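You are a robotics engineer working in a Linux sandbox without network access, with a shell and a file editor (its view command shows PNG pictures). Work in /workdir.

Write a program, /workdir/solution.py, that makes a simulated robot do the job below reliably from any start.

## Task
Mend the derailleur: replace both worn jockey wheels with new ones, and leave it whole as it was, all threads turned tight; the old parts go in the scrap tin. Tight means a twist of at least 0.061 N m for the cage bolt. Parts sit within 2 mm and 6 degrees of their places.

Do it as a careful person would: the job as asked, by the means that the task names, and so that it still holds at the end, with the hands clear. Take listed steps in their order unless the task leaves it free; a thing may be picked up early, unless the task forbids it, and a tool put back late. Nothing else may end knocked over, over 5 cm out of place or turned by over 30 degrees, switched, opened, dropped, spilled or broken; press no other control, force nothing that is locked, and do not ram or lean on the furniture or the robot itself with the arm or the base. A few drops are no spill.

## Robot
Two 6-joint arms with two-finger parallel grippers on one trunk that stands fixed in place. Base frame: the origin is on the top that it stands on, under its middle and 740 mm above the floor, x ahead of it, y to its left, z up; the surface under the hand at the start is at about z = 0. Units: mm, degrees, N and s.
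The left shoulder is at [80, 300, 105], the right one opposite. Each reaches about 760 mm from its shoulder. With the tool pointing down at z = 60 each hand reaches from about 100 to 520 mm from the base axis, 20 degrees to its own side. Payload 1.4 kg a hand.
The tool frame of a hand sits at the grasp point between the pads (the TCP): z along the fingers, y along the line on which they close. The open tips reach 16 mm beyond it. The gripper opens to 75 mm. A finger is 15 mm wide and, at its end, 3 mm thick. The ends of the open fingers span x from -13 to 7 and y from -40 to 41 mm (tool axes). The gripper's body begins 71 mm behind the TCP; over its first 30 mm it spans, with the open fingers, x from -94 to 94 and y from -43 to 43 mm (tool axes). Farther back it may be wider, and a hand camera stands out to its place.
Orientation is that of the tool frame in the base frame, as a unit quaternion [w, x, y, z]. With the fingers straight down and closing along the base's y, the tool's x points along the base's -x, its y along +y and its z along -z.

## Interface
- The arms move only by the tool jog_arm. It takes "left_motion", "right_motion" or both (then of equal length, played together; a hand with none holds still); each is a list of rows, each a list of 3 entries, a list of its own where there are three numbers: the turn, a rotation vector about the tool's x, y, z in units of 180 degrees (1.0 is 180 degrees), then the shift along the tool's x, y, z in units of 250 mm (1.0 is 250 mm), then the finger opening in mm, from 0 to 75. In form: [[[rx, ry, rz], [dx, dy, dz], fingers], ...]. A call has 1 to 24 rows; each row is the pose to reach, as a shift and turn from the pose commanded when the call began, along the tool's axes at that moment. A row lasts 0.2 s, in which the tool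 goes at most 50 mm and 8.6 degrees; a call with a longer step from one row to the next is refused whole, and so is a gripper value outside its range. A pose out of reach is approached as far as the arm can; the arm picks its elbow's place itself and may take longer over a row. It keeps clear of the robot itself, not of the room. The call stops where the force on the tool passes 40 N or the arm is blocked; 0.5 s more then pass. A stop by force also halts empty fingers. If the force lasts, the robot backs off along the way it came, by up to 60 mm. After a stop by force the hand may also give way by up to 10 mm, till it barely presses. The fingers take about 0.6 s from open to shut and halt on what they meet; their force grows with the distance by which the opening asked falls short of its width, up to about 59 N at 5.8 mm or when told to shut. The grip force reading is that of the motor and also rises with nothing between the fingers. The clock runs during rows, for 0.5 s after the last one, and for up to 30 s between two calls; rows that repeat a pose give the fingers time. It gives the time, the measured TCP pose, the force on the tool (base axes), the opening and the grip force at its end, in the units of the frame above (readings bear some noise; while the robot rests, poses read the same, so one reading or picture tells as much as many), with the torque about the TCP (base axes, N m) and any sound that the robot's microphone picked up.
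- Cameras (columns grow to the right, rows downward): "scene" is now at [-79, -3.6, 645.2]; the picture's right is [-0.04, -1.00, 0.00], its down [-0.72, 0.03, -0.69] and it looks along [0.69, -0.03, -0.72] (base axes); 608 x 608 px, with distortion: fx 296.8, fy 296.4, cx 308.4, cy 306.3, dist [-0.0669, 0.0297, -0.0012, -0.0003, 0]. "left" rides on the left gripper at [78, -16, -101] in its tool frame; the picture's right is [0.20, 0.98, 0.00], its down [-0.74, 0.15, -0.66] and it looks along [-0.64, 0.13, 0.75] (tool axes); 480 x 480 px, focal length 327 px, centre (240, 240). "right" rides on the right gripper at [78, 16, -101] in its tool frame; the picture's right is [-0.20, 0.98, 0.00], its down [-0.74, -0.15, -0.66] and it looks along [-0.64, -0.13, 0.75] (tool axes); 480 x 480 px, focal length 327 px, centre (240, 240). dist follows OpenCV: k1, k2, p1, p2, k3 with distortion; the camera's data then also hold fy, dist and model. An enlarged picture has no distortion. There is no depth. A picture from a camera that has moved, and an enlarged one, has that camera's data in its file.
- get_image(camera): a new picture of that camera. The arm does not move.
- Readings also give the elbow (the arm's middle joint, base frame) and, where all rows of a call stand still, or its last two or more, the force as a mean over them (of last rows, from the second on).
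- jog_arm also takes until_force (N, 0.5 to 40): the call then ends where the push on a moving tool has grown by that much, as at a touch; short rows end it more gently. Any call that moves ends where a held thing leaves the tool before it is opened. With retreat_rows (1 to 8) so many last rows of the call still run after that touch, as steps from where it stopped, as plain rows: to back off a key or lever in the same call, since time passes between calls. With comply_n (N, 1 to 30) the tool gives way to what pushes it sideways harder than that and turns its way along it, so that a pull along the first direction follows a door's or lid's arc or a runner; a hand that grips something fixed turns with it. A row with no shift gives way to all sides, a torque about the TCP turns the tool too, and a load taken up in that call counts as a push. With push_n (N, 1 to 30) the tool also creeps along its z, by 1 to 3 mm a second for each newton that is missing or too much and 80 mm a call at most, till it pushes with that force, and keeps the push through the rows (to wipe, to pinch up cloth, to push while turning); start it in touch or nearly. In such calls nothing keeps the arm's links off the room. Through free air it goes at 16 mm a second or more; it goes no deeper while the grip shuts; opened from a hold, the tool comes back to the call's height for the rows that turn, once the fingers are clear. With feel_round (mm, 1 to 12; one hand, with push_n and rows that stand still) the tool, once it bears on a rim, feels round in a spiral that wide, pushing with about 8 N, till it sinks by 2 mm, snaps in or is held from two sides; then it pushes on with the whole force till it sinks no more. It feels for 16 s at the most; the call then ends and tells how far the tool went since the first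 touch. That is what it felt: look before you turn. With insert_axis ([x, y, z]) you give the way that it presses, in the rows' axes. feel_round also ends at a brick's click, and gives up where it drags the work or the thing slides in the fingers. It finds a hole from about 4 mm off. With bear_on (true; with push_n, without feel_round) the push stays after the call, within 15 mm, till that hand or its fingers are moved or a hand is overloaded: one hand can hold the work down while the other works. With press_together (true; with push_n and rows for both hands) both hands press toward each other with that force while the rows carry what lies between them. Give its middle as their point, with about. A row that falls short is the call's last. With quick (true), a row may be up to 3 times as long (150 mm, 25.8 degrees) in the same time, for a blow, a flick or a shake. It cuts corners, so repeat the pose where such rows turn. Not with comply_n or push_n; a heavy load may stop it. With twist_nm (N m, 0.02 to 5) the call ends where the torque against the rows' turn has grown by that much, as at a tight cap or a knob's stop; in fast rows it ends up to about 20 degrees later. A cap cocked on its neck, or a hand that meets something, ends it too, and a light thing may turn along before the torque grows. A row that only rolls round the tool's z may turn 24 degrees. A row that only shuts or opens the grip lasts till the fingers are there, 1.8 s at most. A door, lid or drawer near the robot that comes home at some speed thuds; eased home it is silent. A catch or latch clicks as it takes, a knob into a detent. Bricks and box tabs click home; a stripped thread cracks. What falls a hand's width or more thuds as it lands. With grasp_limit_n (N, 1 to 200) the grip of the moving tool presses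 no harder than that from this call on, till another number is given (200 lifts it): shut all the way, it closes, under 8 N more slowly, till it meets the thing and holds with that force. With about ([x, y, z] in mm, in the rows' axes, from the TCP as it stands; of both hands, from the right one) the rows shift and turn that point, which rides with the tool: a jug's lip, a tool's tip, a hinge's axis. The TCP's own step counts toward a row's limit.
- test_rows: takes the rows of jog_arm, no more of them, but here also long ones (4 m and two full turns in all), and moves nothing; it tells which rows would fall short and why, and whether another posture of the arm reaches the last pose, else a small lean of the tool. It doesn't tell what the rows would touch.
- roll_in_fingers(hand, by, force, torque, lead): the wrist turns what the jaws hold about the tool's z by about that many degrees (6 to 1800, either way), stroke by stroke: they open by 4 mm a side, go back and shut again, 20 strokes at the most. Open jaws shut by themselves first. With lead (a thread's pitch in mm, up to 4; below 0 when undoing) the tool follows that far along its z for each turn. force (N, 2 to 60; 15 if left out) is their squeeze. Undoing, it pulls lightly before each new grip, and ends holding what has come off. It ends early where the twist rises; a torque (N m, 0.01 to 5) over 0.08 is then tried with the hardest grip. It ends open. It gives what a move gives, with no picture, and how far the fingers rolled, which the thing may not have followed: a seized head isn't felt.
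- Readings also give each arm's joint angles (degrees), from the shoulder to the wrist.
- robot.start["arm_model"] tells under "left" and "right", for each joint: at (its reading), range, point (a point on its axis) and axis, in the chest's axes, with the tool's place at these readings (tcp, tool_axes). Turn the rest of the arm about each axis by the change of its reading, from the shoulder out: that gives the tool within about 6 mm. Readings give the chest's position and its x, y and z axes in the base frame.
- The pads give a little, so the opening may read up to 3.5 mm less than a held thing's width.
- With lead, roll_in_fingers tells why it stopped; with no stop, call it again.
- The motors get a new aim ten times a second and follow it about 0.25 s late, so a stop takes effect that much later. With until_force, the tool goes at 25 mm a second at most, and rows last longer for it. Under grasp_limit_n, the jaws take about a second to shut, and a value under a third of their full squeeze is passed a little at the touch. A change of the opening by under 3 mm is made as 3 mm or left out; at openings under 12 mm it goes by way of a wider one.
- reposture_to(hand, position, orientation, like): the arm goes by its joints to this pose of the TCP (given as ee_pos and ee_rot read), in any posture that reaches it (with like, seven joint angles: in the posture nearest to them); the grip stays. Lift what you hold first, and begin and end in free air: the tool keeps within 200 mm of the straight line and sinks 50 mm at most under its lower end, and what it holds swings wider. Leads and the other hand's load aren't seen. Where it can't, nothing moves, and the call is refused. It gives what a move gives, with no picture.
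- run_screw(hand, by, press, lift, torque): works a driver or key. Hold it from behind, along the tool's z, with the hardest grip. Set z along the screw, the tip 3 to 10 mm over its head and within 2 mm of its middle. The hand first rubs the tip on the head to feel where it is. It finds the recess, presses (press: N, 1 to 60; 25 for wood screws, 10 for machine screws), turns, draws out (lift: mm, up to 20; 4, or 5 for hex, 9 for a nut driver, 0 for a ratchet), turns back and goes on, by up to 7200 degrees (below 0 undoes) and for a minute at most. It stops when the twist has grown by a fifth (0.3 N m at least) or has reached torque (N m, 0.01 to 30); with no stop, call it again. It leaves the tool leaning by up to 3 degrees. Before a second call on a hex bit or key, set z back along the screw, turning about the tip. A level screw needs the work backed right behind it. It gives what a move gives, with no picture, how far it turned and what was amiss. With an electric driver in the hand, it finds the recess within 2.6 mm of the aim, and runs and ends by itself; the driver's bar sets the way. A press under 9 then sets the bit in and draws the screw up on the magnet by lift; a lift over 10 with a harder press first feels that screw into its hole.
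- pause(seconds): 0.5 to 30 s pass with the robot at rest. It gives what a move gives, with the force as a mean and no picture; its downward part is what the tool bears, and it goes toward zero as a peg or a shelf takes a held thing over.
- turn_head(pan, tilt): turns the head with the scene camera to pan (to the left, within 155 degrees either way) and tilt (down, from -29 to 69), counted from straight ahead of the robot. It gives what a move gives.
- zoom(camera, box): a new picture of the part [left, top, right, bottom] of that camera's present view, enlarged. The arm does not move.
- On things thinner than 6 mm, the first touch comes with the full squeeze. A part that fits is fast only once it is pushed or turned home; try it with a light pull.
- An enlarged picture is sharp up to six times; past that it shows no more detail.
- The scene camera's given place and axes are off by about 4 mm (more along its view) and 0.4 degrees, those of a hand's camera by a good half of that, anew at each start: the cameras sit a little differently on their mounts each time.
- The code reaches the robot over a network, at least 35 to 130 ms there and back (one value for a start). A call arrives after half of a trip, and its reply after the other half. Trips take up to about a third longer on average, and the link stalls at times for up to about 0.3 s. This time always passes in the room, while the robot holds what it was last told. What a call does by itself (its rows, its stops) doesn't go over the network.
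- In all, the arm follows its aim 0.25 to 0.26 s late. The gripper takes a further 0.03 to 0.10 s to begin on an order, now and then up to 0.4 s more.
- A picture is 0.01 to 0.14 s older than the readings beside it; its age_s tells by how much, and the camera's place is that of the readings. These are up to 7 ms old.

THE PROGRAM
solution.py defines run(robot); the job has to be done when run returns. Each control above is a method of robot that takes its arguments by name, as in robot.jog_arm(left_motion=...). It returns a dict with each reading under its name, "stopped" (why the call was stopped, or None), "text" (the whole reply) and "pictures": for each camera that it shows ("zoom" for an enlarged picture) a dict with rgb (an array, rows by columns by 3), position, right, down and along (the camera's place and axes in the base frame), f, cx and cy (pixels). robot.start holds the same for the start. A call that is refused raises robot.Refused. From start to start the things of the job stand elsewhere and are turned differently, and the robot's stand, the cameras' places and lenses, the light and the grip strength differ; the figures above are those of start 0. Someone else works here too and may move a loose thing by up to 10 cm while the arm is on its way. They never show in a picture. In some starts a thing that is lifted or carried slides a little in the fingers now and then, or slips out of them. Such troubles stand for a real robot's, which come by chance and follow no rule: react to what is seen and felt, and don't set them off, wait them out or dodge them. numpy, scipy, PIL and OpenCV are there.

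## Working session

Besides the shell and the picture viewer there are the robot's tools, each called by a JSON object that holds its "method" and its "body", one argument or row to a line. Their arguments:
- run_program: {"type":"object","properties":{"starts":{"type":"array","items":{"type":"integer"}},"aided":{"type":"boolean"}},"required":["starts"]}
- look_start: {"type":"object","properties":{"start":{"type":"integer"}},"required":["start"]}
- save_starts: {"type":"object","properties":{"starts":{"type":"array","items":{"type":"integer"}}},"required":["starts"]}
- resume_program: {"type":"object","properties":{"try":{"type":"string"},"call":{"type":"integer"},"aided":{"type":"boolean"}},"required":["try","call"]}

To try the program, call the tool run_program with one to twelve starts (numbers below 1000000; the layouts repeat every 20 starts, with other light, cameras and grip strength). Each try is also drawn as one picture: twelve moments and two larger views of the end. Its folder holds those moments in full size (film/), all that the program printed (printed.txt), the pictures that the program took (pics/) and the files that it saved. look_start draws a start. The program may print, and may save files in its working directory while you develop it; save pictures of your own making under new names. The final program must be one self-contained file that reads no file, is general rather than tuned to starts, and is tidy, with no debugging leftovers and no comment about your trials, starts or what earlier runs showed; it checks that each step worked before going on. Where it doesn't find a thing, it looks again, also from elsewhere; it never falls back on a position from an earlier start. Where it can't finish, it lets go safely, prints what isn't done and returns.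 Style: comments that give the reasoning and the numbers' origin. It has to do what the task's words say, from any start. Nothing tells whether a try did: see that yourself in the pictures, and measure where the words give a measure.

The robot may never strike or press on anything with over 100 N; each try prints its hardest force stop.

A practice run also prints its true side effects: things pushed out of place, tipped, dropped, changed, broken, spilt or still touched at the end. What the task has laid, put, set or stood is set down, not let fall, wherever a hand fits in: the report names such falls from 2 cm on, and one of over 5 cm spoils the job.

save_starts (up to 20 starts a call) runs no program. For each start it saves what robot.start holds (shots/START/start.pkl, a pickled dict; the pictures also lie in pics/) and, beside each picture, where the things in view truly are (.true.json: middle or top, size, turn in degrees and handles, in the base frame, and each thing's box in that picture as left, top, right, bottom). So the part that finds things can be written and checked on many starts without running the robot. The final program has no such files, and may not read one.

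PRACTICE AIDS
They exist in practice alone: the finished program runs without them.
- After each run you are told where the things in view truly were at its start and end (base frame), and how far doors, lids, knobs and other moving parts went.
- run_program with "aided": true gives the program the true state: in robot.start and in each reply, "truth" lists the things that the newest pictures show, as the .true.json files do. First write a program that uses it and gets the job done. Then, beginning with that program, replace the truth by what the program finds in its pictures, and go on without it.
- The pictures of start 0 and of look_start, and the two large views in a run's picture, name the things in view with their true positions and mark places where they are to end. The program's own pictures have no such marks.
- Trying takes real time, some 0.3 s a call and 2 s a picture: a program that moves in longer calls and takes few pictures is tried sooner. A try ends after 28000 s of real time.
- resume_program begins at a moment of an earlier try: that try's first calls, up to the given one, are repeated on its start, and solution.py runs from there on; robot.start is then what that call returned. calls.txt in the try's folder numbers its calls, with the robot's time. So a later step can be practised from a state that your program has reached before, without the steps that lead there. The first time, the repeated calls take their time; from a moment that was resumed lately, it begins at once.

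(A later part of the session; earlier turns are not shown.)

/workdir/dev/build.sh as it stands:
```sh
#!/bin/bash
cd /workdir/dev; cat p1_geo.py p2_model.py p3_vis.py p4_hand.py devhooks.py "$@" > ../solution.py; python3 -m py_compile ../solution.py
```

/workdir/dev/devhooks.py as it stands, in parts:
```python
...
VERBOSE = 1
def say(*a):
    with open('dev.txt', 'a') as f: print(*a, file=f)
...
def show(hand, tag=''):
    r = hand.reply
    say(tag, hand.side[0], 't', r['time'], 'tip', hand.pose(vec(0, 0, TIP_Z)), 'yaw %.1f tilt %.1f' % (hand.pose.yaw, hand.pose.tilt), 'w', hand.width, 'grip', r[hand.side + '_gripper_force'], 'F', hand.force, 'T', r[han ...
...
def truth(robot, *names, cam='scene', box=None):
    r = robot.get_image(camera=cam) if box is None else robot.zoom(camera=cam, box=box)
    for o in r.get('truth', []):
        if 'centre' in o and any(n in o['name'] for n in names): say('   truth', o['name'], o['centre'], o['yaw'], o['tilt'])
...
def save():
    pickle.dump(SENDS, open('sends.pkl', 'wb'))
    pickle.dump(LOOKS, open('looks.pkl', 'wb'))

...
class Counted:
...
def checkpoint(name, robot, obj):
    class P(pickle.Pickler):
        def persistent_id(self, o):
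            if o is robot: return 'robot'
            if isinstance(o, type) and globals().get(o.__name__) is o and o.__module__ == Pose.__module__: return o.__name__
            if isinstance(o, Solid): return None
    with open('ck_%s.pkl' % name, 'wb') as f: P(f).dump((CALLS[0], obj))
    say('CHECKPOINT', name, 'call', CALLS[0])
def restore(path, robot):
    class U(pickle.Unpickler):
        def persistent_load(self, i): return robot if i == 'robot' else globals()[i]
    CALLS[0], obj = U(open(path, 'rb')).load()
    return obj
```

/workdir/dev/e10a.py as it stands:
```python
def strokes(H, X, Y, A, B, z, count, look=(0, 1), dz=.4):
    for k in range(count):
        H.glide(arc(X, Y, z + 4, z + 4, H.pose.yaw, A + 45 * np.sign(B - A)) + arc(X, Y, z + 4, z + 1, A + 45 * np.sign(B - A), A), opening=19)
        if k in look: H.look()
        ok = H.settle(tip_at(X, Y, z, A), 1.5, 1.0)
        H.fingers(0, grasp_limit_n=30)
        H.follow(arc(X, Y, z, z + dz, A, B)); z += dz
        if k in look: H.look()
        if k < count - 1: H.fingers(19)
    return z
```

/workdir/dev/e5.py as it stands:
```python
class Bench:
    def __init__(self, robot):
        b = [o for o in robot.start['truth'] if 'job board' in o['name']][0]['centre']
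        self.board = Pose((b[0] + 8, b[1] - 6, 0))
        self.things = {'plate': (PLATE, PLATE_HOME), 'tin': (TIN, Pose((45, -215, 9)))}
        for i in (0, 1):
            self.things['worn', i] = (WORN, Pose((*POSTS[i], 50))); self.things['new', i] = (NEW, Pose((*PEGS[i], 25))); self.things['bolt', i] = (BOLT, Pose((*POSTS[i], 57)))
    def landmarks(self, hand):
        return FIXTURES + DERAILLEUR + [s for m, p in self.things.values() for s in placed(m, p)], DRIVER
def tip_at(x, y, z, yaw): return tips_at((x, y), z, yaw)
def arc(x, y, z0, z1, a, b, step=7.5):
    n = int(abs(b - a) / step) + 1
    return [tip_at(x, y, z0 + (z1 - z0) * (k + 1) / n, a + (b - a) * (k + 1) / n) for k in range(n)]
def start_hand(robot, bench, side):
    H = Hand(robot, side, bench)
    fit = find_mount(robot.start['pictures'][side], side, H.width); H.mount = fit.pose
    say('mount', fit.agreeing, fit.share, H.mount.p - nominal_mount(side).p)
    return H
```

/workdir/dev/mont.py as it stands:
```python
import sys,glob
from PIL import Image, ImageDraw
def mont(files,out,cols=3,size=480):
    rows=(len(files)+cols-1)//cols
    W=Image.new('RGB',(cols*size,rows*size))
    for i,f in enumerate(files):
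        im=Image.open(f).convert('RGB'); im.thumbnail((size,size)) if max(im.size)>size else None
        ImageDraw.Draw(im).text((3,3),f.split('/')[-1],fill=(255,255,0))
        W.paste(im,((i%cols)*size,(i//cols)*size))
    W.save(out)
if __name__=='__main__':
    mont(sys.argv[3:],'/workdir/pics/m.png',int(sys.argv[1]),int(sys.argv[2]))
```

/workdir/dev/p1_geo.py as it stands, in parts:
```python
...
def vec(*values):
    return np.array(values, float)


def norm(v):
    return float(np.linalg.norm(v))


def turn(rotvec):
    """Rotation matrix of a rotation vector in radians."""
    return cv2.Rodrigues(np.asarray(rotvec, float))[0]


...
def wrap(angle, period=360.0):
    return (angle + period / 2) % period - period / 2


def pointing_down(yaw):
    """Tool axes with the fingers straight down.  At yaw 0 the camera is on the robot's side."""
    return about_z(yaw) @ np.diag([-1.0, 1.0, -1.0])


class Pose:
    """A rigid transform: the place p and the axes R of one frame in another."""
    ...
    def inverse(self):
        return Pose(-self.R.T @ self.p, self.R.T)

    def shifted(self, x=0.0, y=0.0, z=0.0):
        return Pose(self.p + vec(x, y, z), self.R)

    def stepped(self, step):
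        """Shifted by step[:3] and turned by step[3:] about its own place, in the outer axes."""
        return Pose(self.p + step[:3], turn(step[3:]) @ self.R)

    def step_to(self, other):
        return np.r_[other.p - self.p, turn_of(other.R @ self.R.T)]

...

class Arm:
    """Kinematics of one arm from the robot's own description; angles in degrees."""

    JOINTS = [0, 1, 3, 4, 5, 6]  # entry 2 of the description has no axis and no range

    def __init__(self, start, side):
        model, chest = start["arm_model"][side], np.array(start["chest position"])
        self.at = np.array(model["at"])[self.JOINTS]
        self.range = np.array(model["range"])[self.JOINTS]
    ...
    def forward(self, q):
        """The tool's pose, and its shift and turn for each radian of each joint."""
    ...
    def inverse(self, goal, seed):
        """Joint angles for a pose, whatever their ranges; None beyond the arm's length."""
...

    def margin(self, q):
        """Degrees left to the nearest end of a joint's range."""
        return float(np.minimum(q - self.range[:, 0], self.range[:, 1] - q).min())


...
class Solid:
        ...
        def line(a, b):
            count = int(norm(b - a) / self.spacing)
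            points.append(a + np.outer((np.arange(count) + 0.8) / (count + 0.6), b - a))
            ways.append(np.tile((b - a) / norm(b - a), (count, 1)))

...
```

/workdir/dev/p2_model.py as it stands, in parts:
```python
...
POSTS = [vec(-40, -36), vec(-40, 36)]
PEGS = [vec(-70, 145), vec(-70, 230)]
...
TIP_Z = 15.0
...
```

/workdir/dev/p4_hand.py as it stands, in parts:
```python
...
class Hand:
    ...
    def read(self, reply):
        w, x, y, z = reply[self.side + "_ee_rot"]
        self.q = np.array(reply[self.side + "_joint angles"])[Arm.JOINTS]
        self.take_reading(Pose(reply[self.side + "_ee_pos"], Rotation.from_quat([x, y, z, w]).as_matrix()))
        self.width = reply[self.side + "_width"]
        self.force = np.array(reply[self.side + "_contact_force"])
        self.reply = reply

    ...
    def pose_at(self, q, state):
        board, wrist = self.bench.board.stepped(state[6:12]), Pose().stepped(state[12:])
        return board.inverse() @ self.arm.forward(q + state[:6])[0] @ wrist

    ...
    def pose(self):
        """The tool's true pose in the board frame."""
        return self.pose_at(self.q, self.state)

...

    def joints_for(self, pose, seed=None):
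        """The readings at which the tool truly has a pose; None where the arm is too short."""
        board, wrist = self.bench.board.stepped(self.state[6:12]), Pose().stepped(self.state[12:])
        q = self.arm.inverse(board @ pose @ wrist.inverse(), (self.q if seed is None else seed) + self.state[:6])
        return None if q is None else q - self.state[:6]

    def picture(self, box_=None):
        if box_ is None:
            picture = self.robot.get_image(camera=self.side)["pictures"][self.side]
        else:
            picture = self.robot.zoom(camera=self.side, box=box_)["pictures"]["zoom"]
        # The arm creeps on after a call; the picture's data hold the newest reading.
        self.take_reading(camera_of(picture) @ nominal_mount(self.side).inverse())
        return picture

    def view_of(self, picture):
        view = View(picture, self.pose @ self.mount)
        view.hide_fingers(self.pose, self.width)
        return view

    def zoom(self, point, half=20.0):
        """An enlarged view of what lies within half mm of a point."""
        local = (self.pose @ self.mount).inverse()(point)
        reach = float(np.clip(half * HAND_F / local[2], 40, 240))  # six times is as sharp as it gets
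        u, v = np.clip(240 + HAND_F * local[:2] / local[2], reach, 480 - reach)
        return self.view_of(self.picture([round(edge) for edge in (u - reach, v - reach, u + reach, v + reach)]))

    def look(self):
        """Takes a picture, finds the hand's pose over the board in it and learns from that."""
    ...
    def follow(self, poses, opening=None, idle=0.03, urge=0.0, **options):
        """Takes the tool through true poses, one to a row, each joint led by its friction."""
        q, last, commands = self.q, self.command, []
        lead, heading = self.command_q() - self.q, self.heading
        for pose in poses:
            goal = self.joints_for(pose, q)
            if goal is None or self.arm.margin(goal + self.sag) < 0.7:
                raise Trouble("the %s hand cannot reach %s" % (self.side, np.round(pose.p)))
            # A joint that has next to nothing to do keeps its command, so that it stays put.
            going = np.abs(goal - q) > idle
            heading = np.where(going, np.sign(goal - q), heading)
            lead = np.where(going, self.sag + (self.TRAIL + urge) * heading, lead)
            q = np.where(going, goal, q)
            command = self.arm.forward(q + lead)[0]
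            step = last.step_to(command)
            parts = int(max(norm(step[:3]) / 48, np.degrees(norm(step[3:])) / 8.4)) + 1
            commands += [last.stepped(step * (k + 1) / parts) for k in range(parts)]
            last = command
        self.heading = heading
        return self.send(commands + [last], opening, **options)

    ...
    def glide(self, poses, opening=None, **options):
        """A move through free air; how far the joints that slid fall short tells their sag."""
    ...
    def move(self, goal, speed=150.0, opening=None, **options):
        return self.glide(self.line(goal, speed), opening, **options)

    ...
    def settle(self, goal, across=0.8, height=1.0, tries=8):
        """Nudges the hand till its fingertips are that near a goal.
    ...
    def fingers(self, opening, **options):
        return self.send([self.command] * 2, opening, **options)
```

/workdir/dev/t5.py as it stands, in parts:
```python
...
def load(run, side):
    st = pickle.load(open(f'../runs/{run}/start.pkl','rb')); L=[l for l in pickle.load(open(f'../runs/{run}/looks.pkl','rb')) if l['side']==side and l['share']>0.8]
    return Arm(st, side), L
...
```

```bash
cd /workdir; cat runs/013_start0/dev.txt | cut -c1-420
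```

```text
[-0.59  0.3  26.54]
   IN [5] (-0.3 1.5 z-3.2 F2)
   IN [1] (-0.1 0.6 z-2.6 F2)
   IN [2] (0.6 -0.6 z-1.7 F3)
   IN [5] (-0.7 -0.4 z-2.6 F2)
   IN [2] (0.1 -0.2 z-1.7 F4)
   IN [4] (-1.0 -0.5 z-2.2 F3)
   IN [5] (-0.3 -0.8 z-1.7 F3)
   IN [3] (0.4 0.1 z-2.9 F1)
   IN [2] (-0.1 0.4 z-1.8 F1)
   IN [4] (-0.6 -0.2 z-1.5 F2) (-0.9 -0.8 z-2.3 F3)
   IN [1] (-0.3 0.9 z-2.0 F2)
   IN [5] (-1.1 0.2 z-2.3 F1)
   IN [4] (0.0 1.1 z-1.7 F1)
   IN [5] (-0.6 0.2 z-3.0 F1)
  look 15 right t 625.1 fit 113 0.56 tip [ -96.61 -100.16   43.13] surprise [-0.13  0.49  0.06] yaw 50.0 tilt 0.3 chi -2
   IN [3] (-0.1 -0.0 z-2.9 F1)
 r t 631.4 tip [ -94.55 -101.08   32.24] yaw 49.8 tilt 0.3 w 6.2 grip 29.5 F [-0.3  0.2  2.1] T [-0.03, 0.09, 0.03]  
   truth cage bolt [240.0, -156.0, 26.0] 20.0 0
   truth cage bolt [240.0, -184.0, 26.0] 11.0 0
CHECKPOINT bolts call 356
```

```bash
cd /workdir/dev; cat > e12.py <<'E'
def pick(robot, H, xy, z, yaw, opening, force, *names):
    H.move(tip_at(*xy, max(z + 15, 70), yaw), opening=opening); H.look()
    H.move(tip_at(*xy, z + 8, yaw), 50); H.settle(tip_at(*xy, z + 8, yaw), .8, 2)
    H.move(tip_at(*xy, z, yaw), 25); H.settle(tip_at(*xy, z, yaw), 1.2, .8); show(H, 'at')
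    H.fingers(0, grasp_limit_n=force); H.look(); show(H, 'shut'); H.zoom(H.tips, 32); truth(robot, *names, cam=H.side)
    return H.pose
def run(robot):
    global VERBOSE; VERBOSE = 0
    robot = Counted(robot)
    try:
        bench, H = restore('/workdir/runs/013_start0/ck_bolts.pkl', robot)
        H.move(tip_at(-80, -80, 85, 80))
        g = pick(robot, H, (-40, -.5), 53, 90, 30, 25, 'plate'); bench.things.pop('plate')
        H.move(H.pose.shifted(z=10), 20); show(H, 'up'); H.zoom(H.tips, 50); truth(robot, 'plate', 'worn', cam=H.side)
        H.move(H.pose.shifted(z=15)); H.move(tip_at(-84, -215, 75, 90)); H.move(tip_at(-84, -215, 28, 90), 60); H.look(); H.settle(tip_at(-84, -215, 24, 90))
        H.move(tip_at(-84, -215, 17, 90), 15); show(H, 'down'); H.fingers(30); H.move(H.pose.shifted(z=25), 50); H.zoom(vec(-84, -215, 22), 50); truth(robot, 'plate', cam=H.side)
        H.move(H.pose.shifted(z=45))
        for i, spot in ((0, (20, -235)), (1, (70, -235))):
            pick(robot, H, POSTS[i], 47, 70, 62, 25, 'worn'); bench.things.pop(('worn', i))
            H.move(H.pose.shifted(z=16), 20); show(H, 'up'); H.zoom(H.tips, 32); truth(robot, 'worn', cam=H.side)
            H.move(H.pose.shifted(z=15)); H.move(tip_at(-10, -200, 80, 0)); H.move(tip_at(*spot, 80, -30)); H.move(tip_at(*spot, 25, -30), 60); H.look()
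            H.move(tip_at(*spot, 13, -30), 20); show(H, 'down'); H.fingers(56); H.move(H.pose.shifted(z=30), 50); H.look(); truth(robot, 'worn', 'tin', cam=H.side)
            H.move(tip_at(*spot, 80, -30)); H.move(tip_at(-20, -180, 80, 20))
        H.move(tip_at(-40, -36, 75, 60), opening=60); H.look(); H.zoom(vec(-40, -36, 50), 18)
        H.move(tip_at(-40, 36, 75, 60)); H.look(); H.zoom(vec(-40, 36, 50), 18)
        H.move(tip_at(-70, -100, 100, 40)); H.move(Pose(bench.board.inverse()(vec(220, -340, 140)), pointing_down(0)))
        checkpoint('bare', robot, (bench, H))
    finally: save()
E
./build.sh e5.py e10a.py e12.py
```

```text
(no output)
```

{"method": "resume_program", "body": {
  "try": "013_start0",
  "call": 356,
  "aided": true
}}

```text
start 0: the program ran to its end; ended at 742 s after 102 calls; force stops 0; side effects: none; picture: runs/014_start0/film.png
truly, at the start (base frame, mm): red jockey wheel middle [265.0, 90.0, 25.0], turned -90.0 degrees; red jockey wheel middle [265.0, 175.0, 25.0], turned -90.0 degrees; silver cage plate middle [295.0, -55.0, 56.0], turned -90.0 degrees; worn jockey wheel middle [295.0, -19.0, 50.0], turned -90.0 degrees; worn jockey wheel middle [295.0, -91.0, 50.0], turned -90.0 degrees; scrap tin top [380.0, -270.0, 13.0], turned -90.0 degrees; scrap tin middle [380.0, -270.0, 22.0], turned -90.0 degrees; yellow hex driver middle [420.0, -165.0, 71.0], turned -90.0 degrees; derailleur job board middle [335.0, -55.0, 25.0], turned -90.0 degrees; long-cage derailleur middle [349.0, -30.0, 32.0], turned -90.0 degrees; derailleur leaflet middle [594.0, -30.0, 133.0], turned -91.0 degrees
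truly, at the end (base frame, mm): red jockey wheel middle [265.0, 90.0, 25.0], turned -90.0 degrees; red jockey wheel middle [265.0, 175.0, 25.0], turned -90.0 degrees; silver cage plate middle [251.0, -269.0, 22.0], turned -89.0 degrees; cage bolt middle [240.0, -184.0, 26.0], turned 11.0 degrees; worn jockey wheel middle [405.0, -287.0, 17.0], turned 167.0 degrees; worn jockey wheel middle [353.0, -287.0, 17.0], turned 166.0 degrees; scrap tin top [379.0, -276.0, 13.0], turned -91.0 degrees; scrap tin middle [379.0, -276.0, 22.0], turned -91.0 degrees; yellow hex driver middle [420.0, -165.0, 71.0], turned -90.0 degrees; long-cage derailleur middle [349.0, -31.0, 32.0], turned -90.0 degrees; derailleur job board middle [335.0, -55.0, 25.0], turned -90.0 degrees; derailleur leaflet middle [594.0, -30.0, 133.0], turned -91.0 degrees
```

```bash
cd /workdir; cat runs/014_start0/dev.txt | cut -c1-220; python3 dev/mont.py 3 440 runs/014_start0/pics/*zoom.png
```

```text
at r t 650.3 tip [-39.78  -0.99  52.58] yaw 90.0 tilt 0.2 w 30.0 grip 0.0 F [-1.8 -3.2 -0.3] T [0.01, 0.02, 0.02]  
shut r t 652.1 tip [-39.03  -0.9   52.77] yaw 89.7 tilt 0.1 w 15.2 grip 21.6 F [-2.6 -1.8  0.5] T [0.04, -0.05, 0.0]  
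   truth silver cage plate [296.0, -56.0, 56.0] -90.0 0
up r t 654.0 tip [-39.93  -1.52  62.84] yaw 89.8 tilt 0.1 w 15.2 grip 22.0 F [-0.5  0.3 -2.1] T [0.01, 0.01, -0.03]  
   truth silver cage plate [295.0, -57.0, 66.0] -90.0 0
   truth worn jockey wheel [296.0, -19.0, 50.0] -89.0 0
   truth worn jockey wheel [296.0, -92.0, 50.0] -92.0 0
  look 2 right t 659.4 fit 84 0.59 tip [ -85.25 -213.91   27.75] surprise [-0.23  2.1  -0.59] yaw 90.3 tilt 0.2 chi -20
down r t 663.5 tip [ -84.06 -214.62   17.79] yaw 90.0 tilt 0.0 w 15.2 grip 21.7 F [0.  0.  1.6] T [0.0, 0.03, -0.02]  
   truth silver cage plate [251.0, -269.0, 22.0] -89.0 0
at r t 676.3 tip [-40.12 -35.21  46.9 ] yaw 70.0 tilt 0.1 w 62.4 grip 0.0 F [-1.2 -3.6 -0.6] T [-0.01, -0.05, -0.04]  
shut r t 678.1 tip [-39.63 -35.27  46.6 ] yaw 70.4 tilt 0.2 w 46.0 grip 22.8 F [-0.7  0.   0. ] T [-0.01, 0.01, -0.01]  
   truth worn jockey wheel [295.0, -19.0, 50.0] -90.0 0
   truth worn jockey wheel [295.0, -91.0, 50.0] -93.0 1
up r t 680.3 tip [-39.83 -35.14  59.97] yaw 70.4 tilt 0.4 w 46.0 grip 22.9 F [ 1.2  1.6 -1.3] T [0.01, -0.05, -0.04]  
   truth worn jockey wheel [295.0, -19.0, 50.0] -90.0 0
   truth worn jockey wheel [295.0, -92.0, 63.0] -93.0 1
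  look 5 right t 688.2 fit 19 0.9 tip [  20.38 -231.65   27.79] surprise [ 0.54  0.71 -0.45] yaw -30.0 tilt 0.4 chi -2
down r t 690.1 tip [  20.41 -230.22   23.47] yaw -30.1 tilt 0.9 w 46.0 grip 23.2 F [ 0.1  2.2 10. ] T [-0.33, 0.13, 0.04]  
  look 6 right t 693.4 fit 22 0.88 tip [  21.38 -230.89   49.43] surprise [ 0.58  0.71 -0.81] yaw -29.8 tilt 0.6 chi -2
   truth worn jockey wheel [295.0, -19.0, 50.0] -90.0 0
   truth worn jockey wheel [353.0, -285.0, 17.0] 167.0 0
   truth scrap tin [379.0, -274.0, 22.0] -90.0 0
at r t 713.2 tip [-40.03  36.2   46.74] yaw 69.8 tilt 0.4 w 62.0 grip 0.0 F [-0.3 -0.5  1. ] T [-0.01, 0.03, -0.04]  
shut r t 715.0 tip [-40.82  34.6   44.31] yaw 69.9 tilt 0.5 w 46.8 grip 21.2 F [ 0.1 -0.9 -0.4] T [0.02, 0.0, -0.01]  
   truth worn jockey wheel [295.0, -19.0, 50.0] -90.0 0
   truth worn jockey wheel [353.0, -285.0, 17.0] 167.0 0
up r t 717.2 tip [-40.79  33.41  57.79] yaw 69.9 tilt 1.0 w 46.8 grip 21.4 F [-0.7  0.4 -1.9] T [0.03, 0.02, -0.01]  
   truth worn jockey wheel [295.0, -20.0, 64.0] -90.0 0
   truth worn jockey wheel [353.0, -285.0, 17.0] 167.0 0
down r t 727.1 tip [  70.12 -231.56   21.42] yaw -29.9 tilt 0.6 w 46.4 grip 22.5 F [0.3 0.1 7.3] T [-0.21, 0.11, -0.02]  
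  look 10 right t 730.3 fit 37 1.0 tip [  69.15 -232.69   44.18] surprise [-0.73 -0.12 -0.7 ] yaw -29.9 tilt 0.6 chi -7
   truth worn jockey wheel [405.0, -287.0, 17.0] 167.0 0
   truth worn jockey wheel [353.0, -287.0, 17.0] 166.0 0
   truth scrap tin [379.0, -276.0, 22.0] -91.0 0
CHECKPOINT bare call 458
```

View /workdir/pics/m.png

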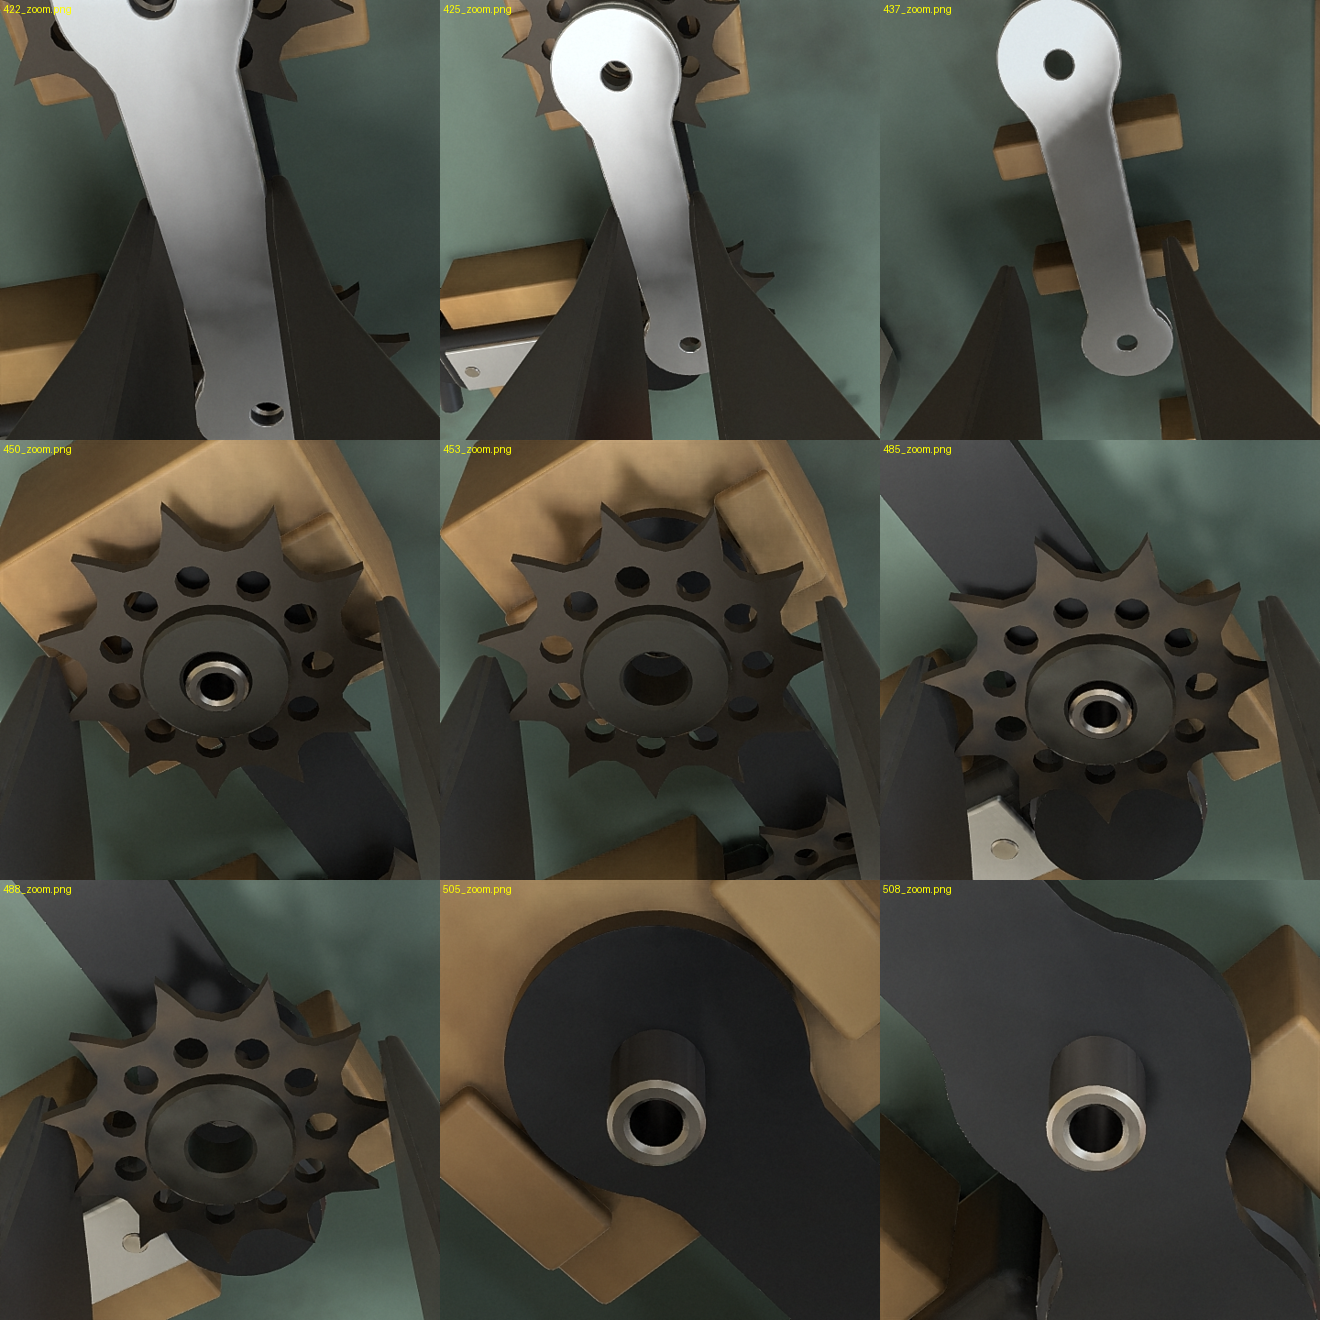

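```bash
cd /workdir/dev; python3 - <<'E'
s=open('e12.py').read()
open('e12a.py','w').write(s[:s.index('def run')])
E
cat > e13.py <<'E'
def insert(H, held, hole, top, R, depth, need):
    hole = vec(*hole)
    def over(xy, z): return Pose(vec(*xy, z) - R @ held, R)
    H.move(over(hole, top + 8), 50); H.look()
    for attempt in range(6):
        H.settle(over(hole, top + 2.5), .6, 1.3, 6)
        H.follow(H.line(over(hole, top - depth), 12)); at = H.pose(held); H.look(); at2 = H.pose(held)
        say('   landed', at - vec(*hole, top), at2 - vec(*hole, top), H.force)
        if at2[2] < top - need: return True
        H.glide([over(hole, top + 3)])
def run(robot):
    global VERBOSE; VERBOSE = 0
    robot = Counted(robot)
    try:
        bench, H = restore('/workdir/runs/014_start0/ck_bare.pkl', robot)
        robot.start = pickle.load(open('/workdir/shots/0/start.pkl', 'rb')); L = start_hand(robot, bench, 'left')
        L.move(Pose(bench.board.inverse()(vec(280, 290, 135)), pointing_down(0))); L.move(tip_at(-70, 150, 100, -45)); L.look()
        for i in (0, 1):
            g = pick(robot, L, PEGS[i], 21.5, -40, 62, 25, 'red'); bench.things.pop(('new', i)); held = g.inverse()(vec(*PEGS[i], 21)); say('held', held)
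            L.move(L.pose.shifted(z=20), 20); show(L, 'up'); L.zoom(L.tips, 32); truth(robot, 'red', cam='left')
            L.move(tip_at(*PEGS[i], 75, -40)); L.move(tip_at(*POSTS[i], 75, -55))
            insert(L, held, POSTS[i], 56, pointing_down(-55), 11, 7); truth(robot, 'red', cam='left')
            L.fingers(60); L.move(L.pose.shifted(z=25), 50); L.zoom(vec(*POSTS[i], 52), 32); truth(robot, 'red', cam='left')
        L.move(tip_at(-70, 150, 100, -45)); L.move(Pose(bench.board.inverse()(vec(220, 340, 140)), pointing_down(0)))
        H.move(tip_at(-84, -215, 80, 90))
        g = pick(robot, H, (-84, -214), 19, 90, 30, 25, 'plate'); held = g.inverse()(vec(-84, -214, 20))
        H.move(tip_at(-84, -215, 75, 90), 60); H.move(tip_at(-40, 0, 75, 90)); H.look()
        checkpoint('plate', robot, (bench, H, L, held))
        insert(H, held, (-40, -.5), 56, pointing_down(90), 4.5, 1.2); H.zoom(H.tips, 50); truth(robot, 'plate', 'cage der', cam='right')
        H.fingers(28); H.move(H.pose.shifted(z=20), 50); H.zoom(vec(-40, -36, 58), 18); truth(robot, 'plate', cam='right')
        H.move(tip_at(-40, 50, 75, 90)); H.zoom(vec(-40, 36, 58), 18)
        checkpoint('plated', robot, (bench, H, L))
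    finally: save()
E
./build.sh e5.py e10a.py e12a.py e13.py
```

```text
(no output)
```

{"method": "resume_program", "body": {
  "try": "014_start0",
  "call": 458,
  "aided": true
}}

```text
start 0: the program crashed; ended at 762 s after 20 calls; force stops 0; side effects: jockey new is still touched; picture: runs/015_start0/film.png
truly, at the start (base frame, mm): red jockey wheel middle [265.0, 90.0, 25.0], turned -90.0 degrees; red jockey wheel middle [265.0, 175.0, 25.0], turned -90.0 degrees; silver cage plate middle [295.0, -55.0, 56.0], turned -90.0 degrees; worn jockey wheel middle [295.0, -19.0, 50.0], turned -90.0 degrees; worn jockey wheel middle [295.0, -91.0, 50.0], turned -90.0 degrees; scrap tin top [380.0, -270.0, 13.0], turned -90.0 degrees; scrap tin middle [380.0, -270.0, 22.0], turned -90.0 degrees; yellow hex driver middle [420.0, -165.0, 71.0], turned -90.0 degrees; derailleur job board middle [335.0, -55.0, 25.0], turned -90.0 degrees; long-cage derailleur middle [349.0, -30.0, 32.0], turned -90.0 degrees; derailleur leaflet middle [594.0, -30.0, 133.0], turned -91.0 degrees
truly, at the end (base frame, mm): red jockey wheel middle [263.0, 92.0, 77.0], turned -88.0 degrees; red jockey wheel middle [265.0, 175.0, 25.0], turned -90.0 degrees; silver cage plate middle [251.0, -269.0, 22.0], turned -89.0 degrees; cage bolt middle [240.0, -184.0, 26.0], turned 11.0 degrees; worn jockey wheel middle [404.0, -287.0, 17.0], turned 170.0 degrees; worn jockey wheel middle [354.0, -288.0, 17.0], turned 166.0 degrees; scrap tin top [378.0, -277.0, 13.0], turned -90.0 degrees; long-cage derailleur middle [349.0, -31.0, 32.0], turned -90.0 degrees; derailleur job board middle [335.0, -55.0, 25.0], turned -90.0 degrees; scrap tin middle [378.0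, -277.0, 22.0], turned -90.0 degrees; yellow hex driver middle [420.0, -165.0, 71.0], turned -90.0 degrees; derailleur leaflet middle [594.0, -30.0, 133.0], turned -91.0 degrees
Traceback (most recent call last):
  File "solution.py", line 801, in run
    L.move(tip_at(*PEGS[i], 75, -40)); L.move(tip_at(*POSTS[i], 75, -55))
                                       ~~~~~~^^^^^^^^^^^^^^^^^^^^^^^^^^^^
  File "solution.py", line 658, in move
    return self.glide(self.line(goal, speed), opening, **options)
           ~~~~~~~~~~^^^^^^^^^^^^^^^^^^^^^^^^^^^^^^^^^^^^^^^^^^^^
  File "solution.py", line 651, in glide
    stopped = self.follow(poses, opening, **options)
  File "solution.py", line 627, in follow
    raise Trouble("the %s hand cannot reach %s" % (self.side, np.round(pose.p)))
<run_path>.Trouble: the left hand cannot reach [-44. -10.  90.]
```

```bash
cd /workdir; cat runs/015_start0/dev.txt | cut -c1-220; python3 dev/mont.py 4 380 runs/015_start0/pics/*zoom.png
```

```text
mount 77 0.8369565217391305 [ 1.73  1.46 -1.8 ]
at l t 756.0 tip [-70.38 145.19  22.18] yaw -40.0 tilt 0.3 w 62.0 grip 0.1 F [ 0.7 -0.2  1.1] T [0.06, 0.01, 0.0]  
shut l t 758.0 tip [-68.34 143.68  21.48] yaw -39.9 tilt 0.2 w 46.0 grip 23.4 F [0.6 1.3 1.4] T [0.01, 0.03, -0.04]  
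   truth red jockey wheel [265.0, 90.0, 25.0] -88.0 0
   truth red jockey wheel [265.0, 175.0, 25.0] -90.0 0
held [ 2.12 -0.05 15.47]
up l t 760.4 tip [-69.13 144.05  38.92] yaw -39.8 tilt 0.3 w 46.0 grip 23.3 F [-0.1 -0.3 -1.7] T [-0.06, 0.02, 0.02]  
   truth red jockey wheel [265.0, 91.0, 42.0] -88.0 1
   truth red jockey wheel [265.0, 175.0, 25.0] -90.0 0
```

View /workdir/pics/m.png

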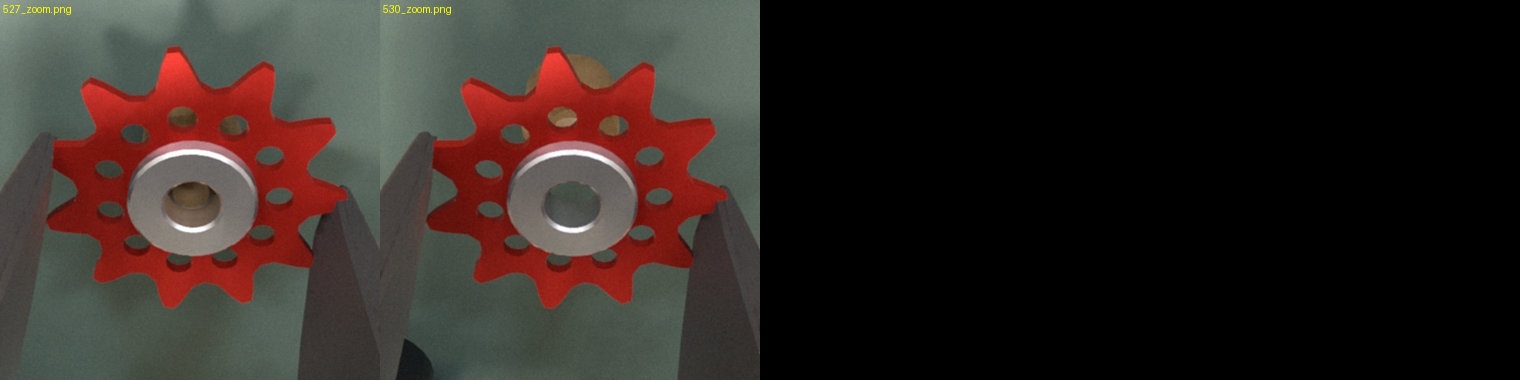

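```bash
cd /workdir/dev; python3 - <<'E'
s=open('p4_hand.py').read()
old=s[s.index("    def joints_for(self"):s.index("    def picture(self")]
new='''    def joints_for(self, pose, seed=None):
        """The readings at which the tool truly has a pose; None where the arm cannot take it.

        Far out and high up the wrist's pitch runs out.  The tool then leans about its fingertips.
        """
        board, wrist = self.bench.board.stepped(self.state[6:12]), Pose().stepped(self.state[12:])
        goal, q = board @ pose @ wrist.inverse(), (self.q if seed is None else seed) + self.state[:6]
        for _ in range(8):
            q = self.arm.inverse(goal, q)
            if q is None:
                return None
            command = q - self.state[:6] + np.maximum(self.sag + self.TRAIL, 0.0)
            beyond = command[PITCH] - (self.arm.range[PITCH, 1] - 1.0)
            if beyond < 0.02:
                return q - self.state[:6] if self.arm.margin(q - self.state[:6] + self.sag) > 0.7 else None
            axes = turn(-np.radians(beyond) * self.arm.forward(q)[1][3:, PITCH]) @ goal.R
            goal = Pose(goal(vec(0, 0, TIP_Z)) - TIP_Z * axes[:, 2], axes)
        return None

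    def lean(self, pose):
        """Degrees by which the tool must lean to be at a pose; 90 where it cannot be there."""
        q = self.joints_for(pose, self.arm.aimed_at(self.bench.board @ pose))
        return 90.0 if q is None else np.degrees(norm(pose.step_to(self.pose_at(q, self.state))[3:]))

'''
s=s.replace(old,new)
s=s.replace("if goal is None or self.arm.margin(goal + self.sag) < 0.7:","if goal is None:")
open('p4_hand.py','w').write(s)
s=open('p1_geo.py').read()
s=s.replace('''    def margin(self, q):''','''    def bearing(self, point):
        """Heading in degrees from the arm's first axis to a point."""
        return float(np.degrees(np.arctan2(*(point[:2] - self.points[0, :2])[::-1])))

    def aimed_at(self, pose):
        """Rough joint angles for a pose with the fingers down, to start the search from."""
        bearing = self.bearing(pose.p)
        return vec(bearing * self.axes[0, 2], 20, 85, 70, 90, wrap(pose.yaw - bearing) * np.sign(self.axes[5, 2]))

    def margin(self, q):''')
s=s.replace('class Arm:','PITCH = 3  # the wrist\'s pitch among the six joints\n\n\nclass Arm:')
open('p1_geo.py','w').write(s)
s=open('e13.py').read()
a=s.index("        for i in (0, 1):"); b=s.index("        H.move(tip_at(-84, -215, 80, 90))")
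s=s[:a]+'''        def wheel(L, i, yaw, yaw2):
            g = pick(robot, L, PEGS[i], 21.5, yaw, 62, 25, 'red'); bench.things.pop(('new', i)); held = g.inverse()(vec(*PEGS[i], 21)); say('held', held)
            L.move(L.pose.shifted(z=20), 20); show(L, 'up'); L.zoom(L.tips, 32); truth(robot, 'red', cam=L.side)
            L.move(tip_at(*PEGS[i], 72, yaw)); show(L, 'high'); L.move(tip_at(*POSTS[i], 72, yaw2))
            insert(L, held, POSTS[i], 56, pointing_down(yaw2), 11, 7); truth(robot, 'red', cam=L.side)
            L.fingers(60); L.move(L.pose.shifted(z=25), 50); L.zoom(vec(*POSTS[i], 52), 32); truth(robot, 'red', cam=L.side)
        wheel(L, 1, -40, -55)
        L.move(tip_at(-70, 150, 100, -45)); L.move(Pose(bench.board.inverse()(vec(220, 340, 140)), pointing_down(0)))
        H.move(tip_at(-70, 0, 85, 55)); wheel(H, 0, 60, 60)
'''+s[b:]
open('e13.py','w').write(s)
E
./build.sh e5.py e10a.py e12a.py e13.py; python3 - <<'E'
import pickle
exec(open('/workdir/dev/p1_geo.py').read())
st=pickle.load(open('/workdir/shots/0/start.pkl','rb'))
for side in ('left','right'):
    a=Arm(st,side); print(a.axes.round(2).tolist(), a.range.tolist())
    for p,y in (((295,-19,80),30),((200,-270,40),90),((265,200,40),-100)):
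        g=Pose(p,pointing_down(y)); s=a.aimed_at(g); q=a.inverse(g,s); print(side,p,y,s.round(), None if q is None else q.round())
E
```

```text
[[0.0, 0.0, -1.0], [0.01, 1.0, 0.0], [0.01, 1.0, 0.0], [0.01, 1.0, 0.0], [1.0, -0.01, -0.01], [0.01, 0.01, 1.0]] [[-148.0, 173.0], [-88.0, 118.0], [2.0, 175.0], [-88.0, 88.0], [2.0, 178.0], [-118.0, 118.0]]
left (295, -19, 80) 30 [54. 20. 85. 70. 90. 84.] [47. 30. 77. 73. 90. 77.]
left (200, -270, 40) 90 [ 76.  20.  85.  70.  90. 166.] None
left (265, 200, 40) -100 [ 26.  20.  85.  70.  90. -74.] [ 36.  -3. 127.  56.  90. -64.]
[[0.0, 0.0, 1.0], [-0.01, 1.0, 0.0], [-0.01, 1.0, 0.0], [-0.01, 1.0, 0.0], [-1.0, -0.01, 0.02], [-0.02, 0.01, -1.0]] [[-148.0, 173.0], [-88.0, 118.0], [2.0, 175.0], [-88.0, 88.0], [2.0, 178.0], [-118.0, 118.0]]
right (295, -19, 80) 30 [50. 20. 85. 70. 90. 20.] [48. 31. 75. 74. 90. 18.]
right (200, -270, 40) 90 [ 12.  20.  85.  70.  90. -78.] [ 28. -23. 143.  61.  90. -62.]
right (265, 200, 40) -100 [ 68.  20.  85.  70.  90. 168.] [ 67.  60.  34.  86.  90. 167.]
```

{"method": "resume_program", "body": {
  "try": "014_start0",
  "call": 458,
  "aided": true
}}

```text
start 0: the program ran to its end; ended at 961 s after 222 calls; force stops 0; side effects: none; picture: runs/016_start0/film.png
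truly, at the start (base frame, mm): red jockey wheel middle [265.0, 90.0, 25.0], turned -90.0 degrees; red jockey wheel middle [265.0, 175.0, 25.0], turned -90.0 degrees; silver cage plate middle [295.0, -55.0, 56.0], turned -90.0 degrees; worn jockey wheel middle [295.0, -19.0, 50.0], turned -90.0 degrees; worn jockey wheel middle [295.0, -91.0, 50.0], turned -90.0 degrees; scrap tin top [380.0, -270.0, 13.0], turned -90.0 degrees; scrap tin middle [380.0, -270.0, 22.0], turned -90.0 degrees; yellow hex driver middle [420.0, -165.0, 71.0], turned -90.0 degrees; derailleur job board middle [335.0, -55.0, 25.0], turned -90.0 degrees; long-cage derailleur middle [349.0, -30.0, 32.0], turned -90.0 degrees; derailleur leaflet middle [594.0, -30.0, 133.0], turned -91.0 degrees
truly, at the end (base frame, mm): red jockey wheel middle [295.0, -91.0, 50.0], turned -96.0 degrees; red jockey wheel middle [295.0, -20.0, 50.0], turned -103.0 degrees; silver cage plate middle [294.0, -59.0, 58.0], turned -90.0 degrees; cage bolt middle [241.0, -156.0, 26.0], turned 20.0 degrees; cage bolt middle [240.0, -184.0, 26.0], turned 11.0 degrees; worn jockey wheel middle [404.0, -287.0, 17.0], turned 170.0 degrees; long-cage derailleur middle [349.0, -31.0, 32.0], turned -90.0 degrees; derailleur job board middle [335.0, -55.0, 25.0], turned -90.0 degrees; derailleur leaflet middle [594.0, -30.0, 133.0], turned -91.0 degrees; scrap tin middle [378.0, -277.0, 22.0], turned -90.0 degrees
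```

```bash
cd /workdir; cat runs/016_start0/dev.txt | cut -c1-220; python3 dev/mont.py 4 380 runs/016_start0/pics/*zoom.png
```

```text
mount 77 0.8369565217391305 [ 1.73  1.46 -1.8 ]
at l t 760.1 tip [-70.66 229.91  21.97] yaw -40.0 tilt 0.1 w 62.0 grip 0.1 F [-0.1 -1.2 -1.2] T [0.03, 0.0, 0.03]  
shut l t 762.1 tip [-69.3  229.59  22.31] yaw -40.1 tilt 0.4 w 46.4 grip 23.0 F [ 0.7 -2.1  0.6] T [0.02, 0.04, 0.01]  
   truth red jockey wheel [265.0, 90.0, 25.0] -90.0 0
   truth red jockey wheel [266.0, 175.0, 25.0] -89.0 0
held [ 0.81 -0.13 16.31]
up l t 764.5 tip [-70.9  231.7   40.34] yaw -39.9 tilt 0.3 w 46.4 grip 23.0 F [ 0.  -0.7 -1.4] T [-0.03, -0.02, 0.05]  
   truth red jockey wheel [265.0, 90.0, 25.0] -90.0 0
   truth red jockey wheel [264.0, 177.0, 43.0] -89.0 0
high l t 765.9 tip [-68.89 230.36  70.93] yaw -40.0 tilt 0.5 w 46.4 grip 22.9 F [ 1.1  1.5 -1.9] T [-0.04, -0.02, -0.03]  
   landed [-0.04 -0.77 -1.69] [ 1.09  0.12 -1.36] [ 1.3 -2.3  4.6]
   landed [-0.51 -0.91 -6.41] [-0.02 -0.21 -6.7 ] [ 3.1 -3.6  1.7]
   landed [-0.1  -1.53 -1.69] [ 0.64 -1.55 -1.31] [ 1.6 -3.6  5.2]
   landed [-1.93 -0.53 -9.69] [-0.9  -0.12 -9.73] [ 0.4 -2.6  1. ]
   truth red jockey wheel [265.0, 90.0, 25.0] -90.0 0
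   truth red jockey wheel [295.0, -20.0, 51.0] -103.0 1
   truth red jockey wheel [265.0, 90.0, 25.0] -90.0 0
   truth red jockey wheel [295.0, -20.0, 50.0] -103.0 0
at r t 823.6 tip [-70.5  144.3   21.98] yaw 59.9 tilt 0.2 w 62.8 grip 0.1 F [ 0.3 -1.3 -1.1] T [0.03, -0.01, -0.04]  
shut r t 825.5 tip [-70.67 144.62  22.91] yaw 60.1 tilt 0.1 w 47.6 grip 22.2 F [-0.6 -1.   0.4] T [0.02, -0.02, 0.0]  
   truth red jockey wheel [265.0, 90.0, 25.0] -90.0 0
   truth red jockey wheel [295.0, -20.0, 50.0] -103.0 0
held [-0.66 -0.39 16.91]
up r t 827.8 tip [-68.42 146.23  44.49] yaw 60.1 tilt 0.6 w 47.6 grip 22.3 F [-0.3 -0.5  1.4] T [0.01, -0.03, 0.02]  
   truth red jockey wheel [268.0, 90.0, 47.0] -90.0 1
   truth red jockey wheel [295.0, -20.0, 50.0] -103.0 0
high r t 829.0 tip [-68.02 145.24  71.01] yaw 60.1 tilt 5.0 w 47.6 grip 22.1 F [4.8 7.3 2.5] T [-0.07, 0.03, 0.01]  
   landed [ 2.42  2.27 -2.63] [ 2.4   2.31 -2.01] [2.7 2.1 5.9]
   landed [ 0.79  1.5  -2.66] [ 1.31  1.06 -2.55] [2.3 2.5 5.1]
   landed [ 0.72  0.41 -3.39] [ 0.98  0.39 -3.11] [0.9 1.3 5.3]
   landed [ 1.65  1.47 -2.52] [ 1.65  1.46 -2.34] [2.5 1.8 6.1]
   landed [ 1.75  2.56 -2.41] [ 2.01  2.1  -2.28] [2.3 2.7 6.5]
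   landed [ 0.8   1.45 -3.17] [ 1.28  1.08 -2.98] [1.8 2.4 7. ]
   truth red jockey wheel [296.0, -90.0, 63.0] -87.0 27
   truth red jockey wheel [295.0, -20.0, 50.0] -103.0 0
   truth red jockey wheel [295.0, -90.0, 57.0] -92.0 25
   truth red jockey wheel [295.0, -20.0, 50.0] -103.0 0
at r t 898.3 tip [ -84.01 -214.59   19.23] yaw 90.1 tilt 0.1 w 29.6 grip 0.1 F [ 1.5  0.6 -1.4] T [0.02, -0.02, -0.02]  
  look 18 right t 900.1 fit 67 0.52 tip [ -83.1  -212.84   19.02] surprise [-0.17  2.36 -0.28] yaw 89.6 tilt 0.3 chi -28
shut r t 900.1 tip [ -82.93 -215.2    19.29] yaw 89.6 tilt 0.3 w 15.2 grip 21.9 F [-1.1 -1.3  0.6] T [0.01, 0.0, 0.02]  
   truth silver cage plate [252.0, -269.0, 22.0] -90.0 0
CHECKPOINT plate call 618
   landed [ 0.76  0.23 -0.03] [ 0.87 -0.51  0.12] [4.1 3.3 5.8]
   landed [ 0.21  0.55 -0.19] [ 0.64 -0.05  0.01] [1.6 2.9 5.1]
   landed [1.25 0.25 0.13] [1.41 0.   0.03] [2.4 2.8 4.4]
   landed [ 0.34  1.02 -0.24] [ 0.68  0.92 -0.05] [1.5 0.7 4.6]
   landed [-1.22 -1.39 -0.06] [-1.01 -2.04  0.14] [1.7 2.  4.4]
   landed [ 0.09  0.29 -0.45] [ 0.45 -0.3  -0.03] [2.6 2.9 5. ]
   truth silver cage plate [294.0, -59.0, 59.0] -90.0 1
   truth long-cage derailleur [349.0, -31.0, 32.0] -90.0 0
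   truth silver cage plate [294.0, -59.0, 58.0] -90.0 0
CHECKPOINT plated call 680
```

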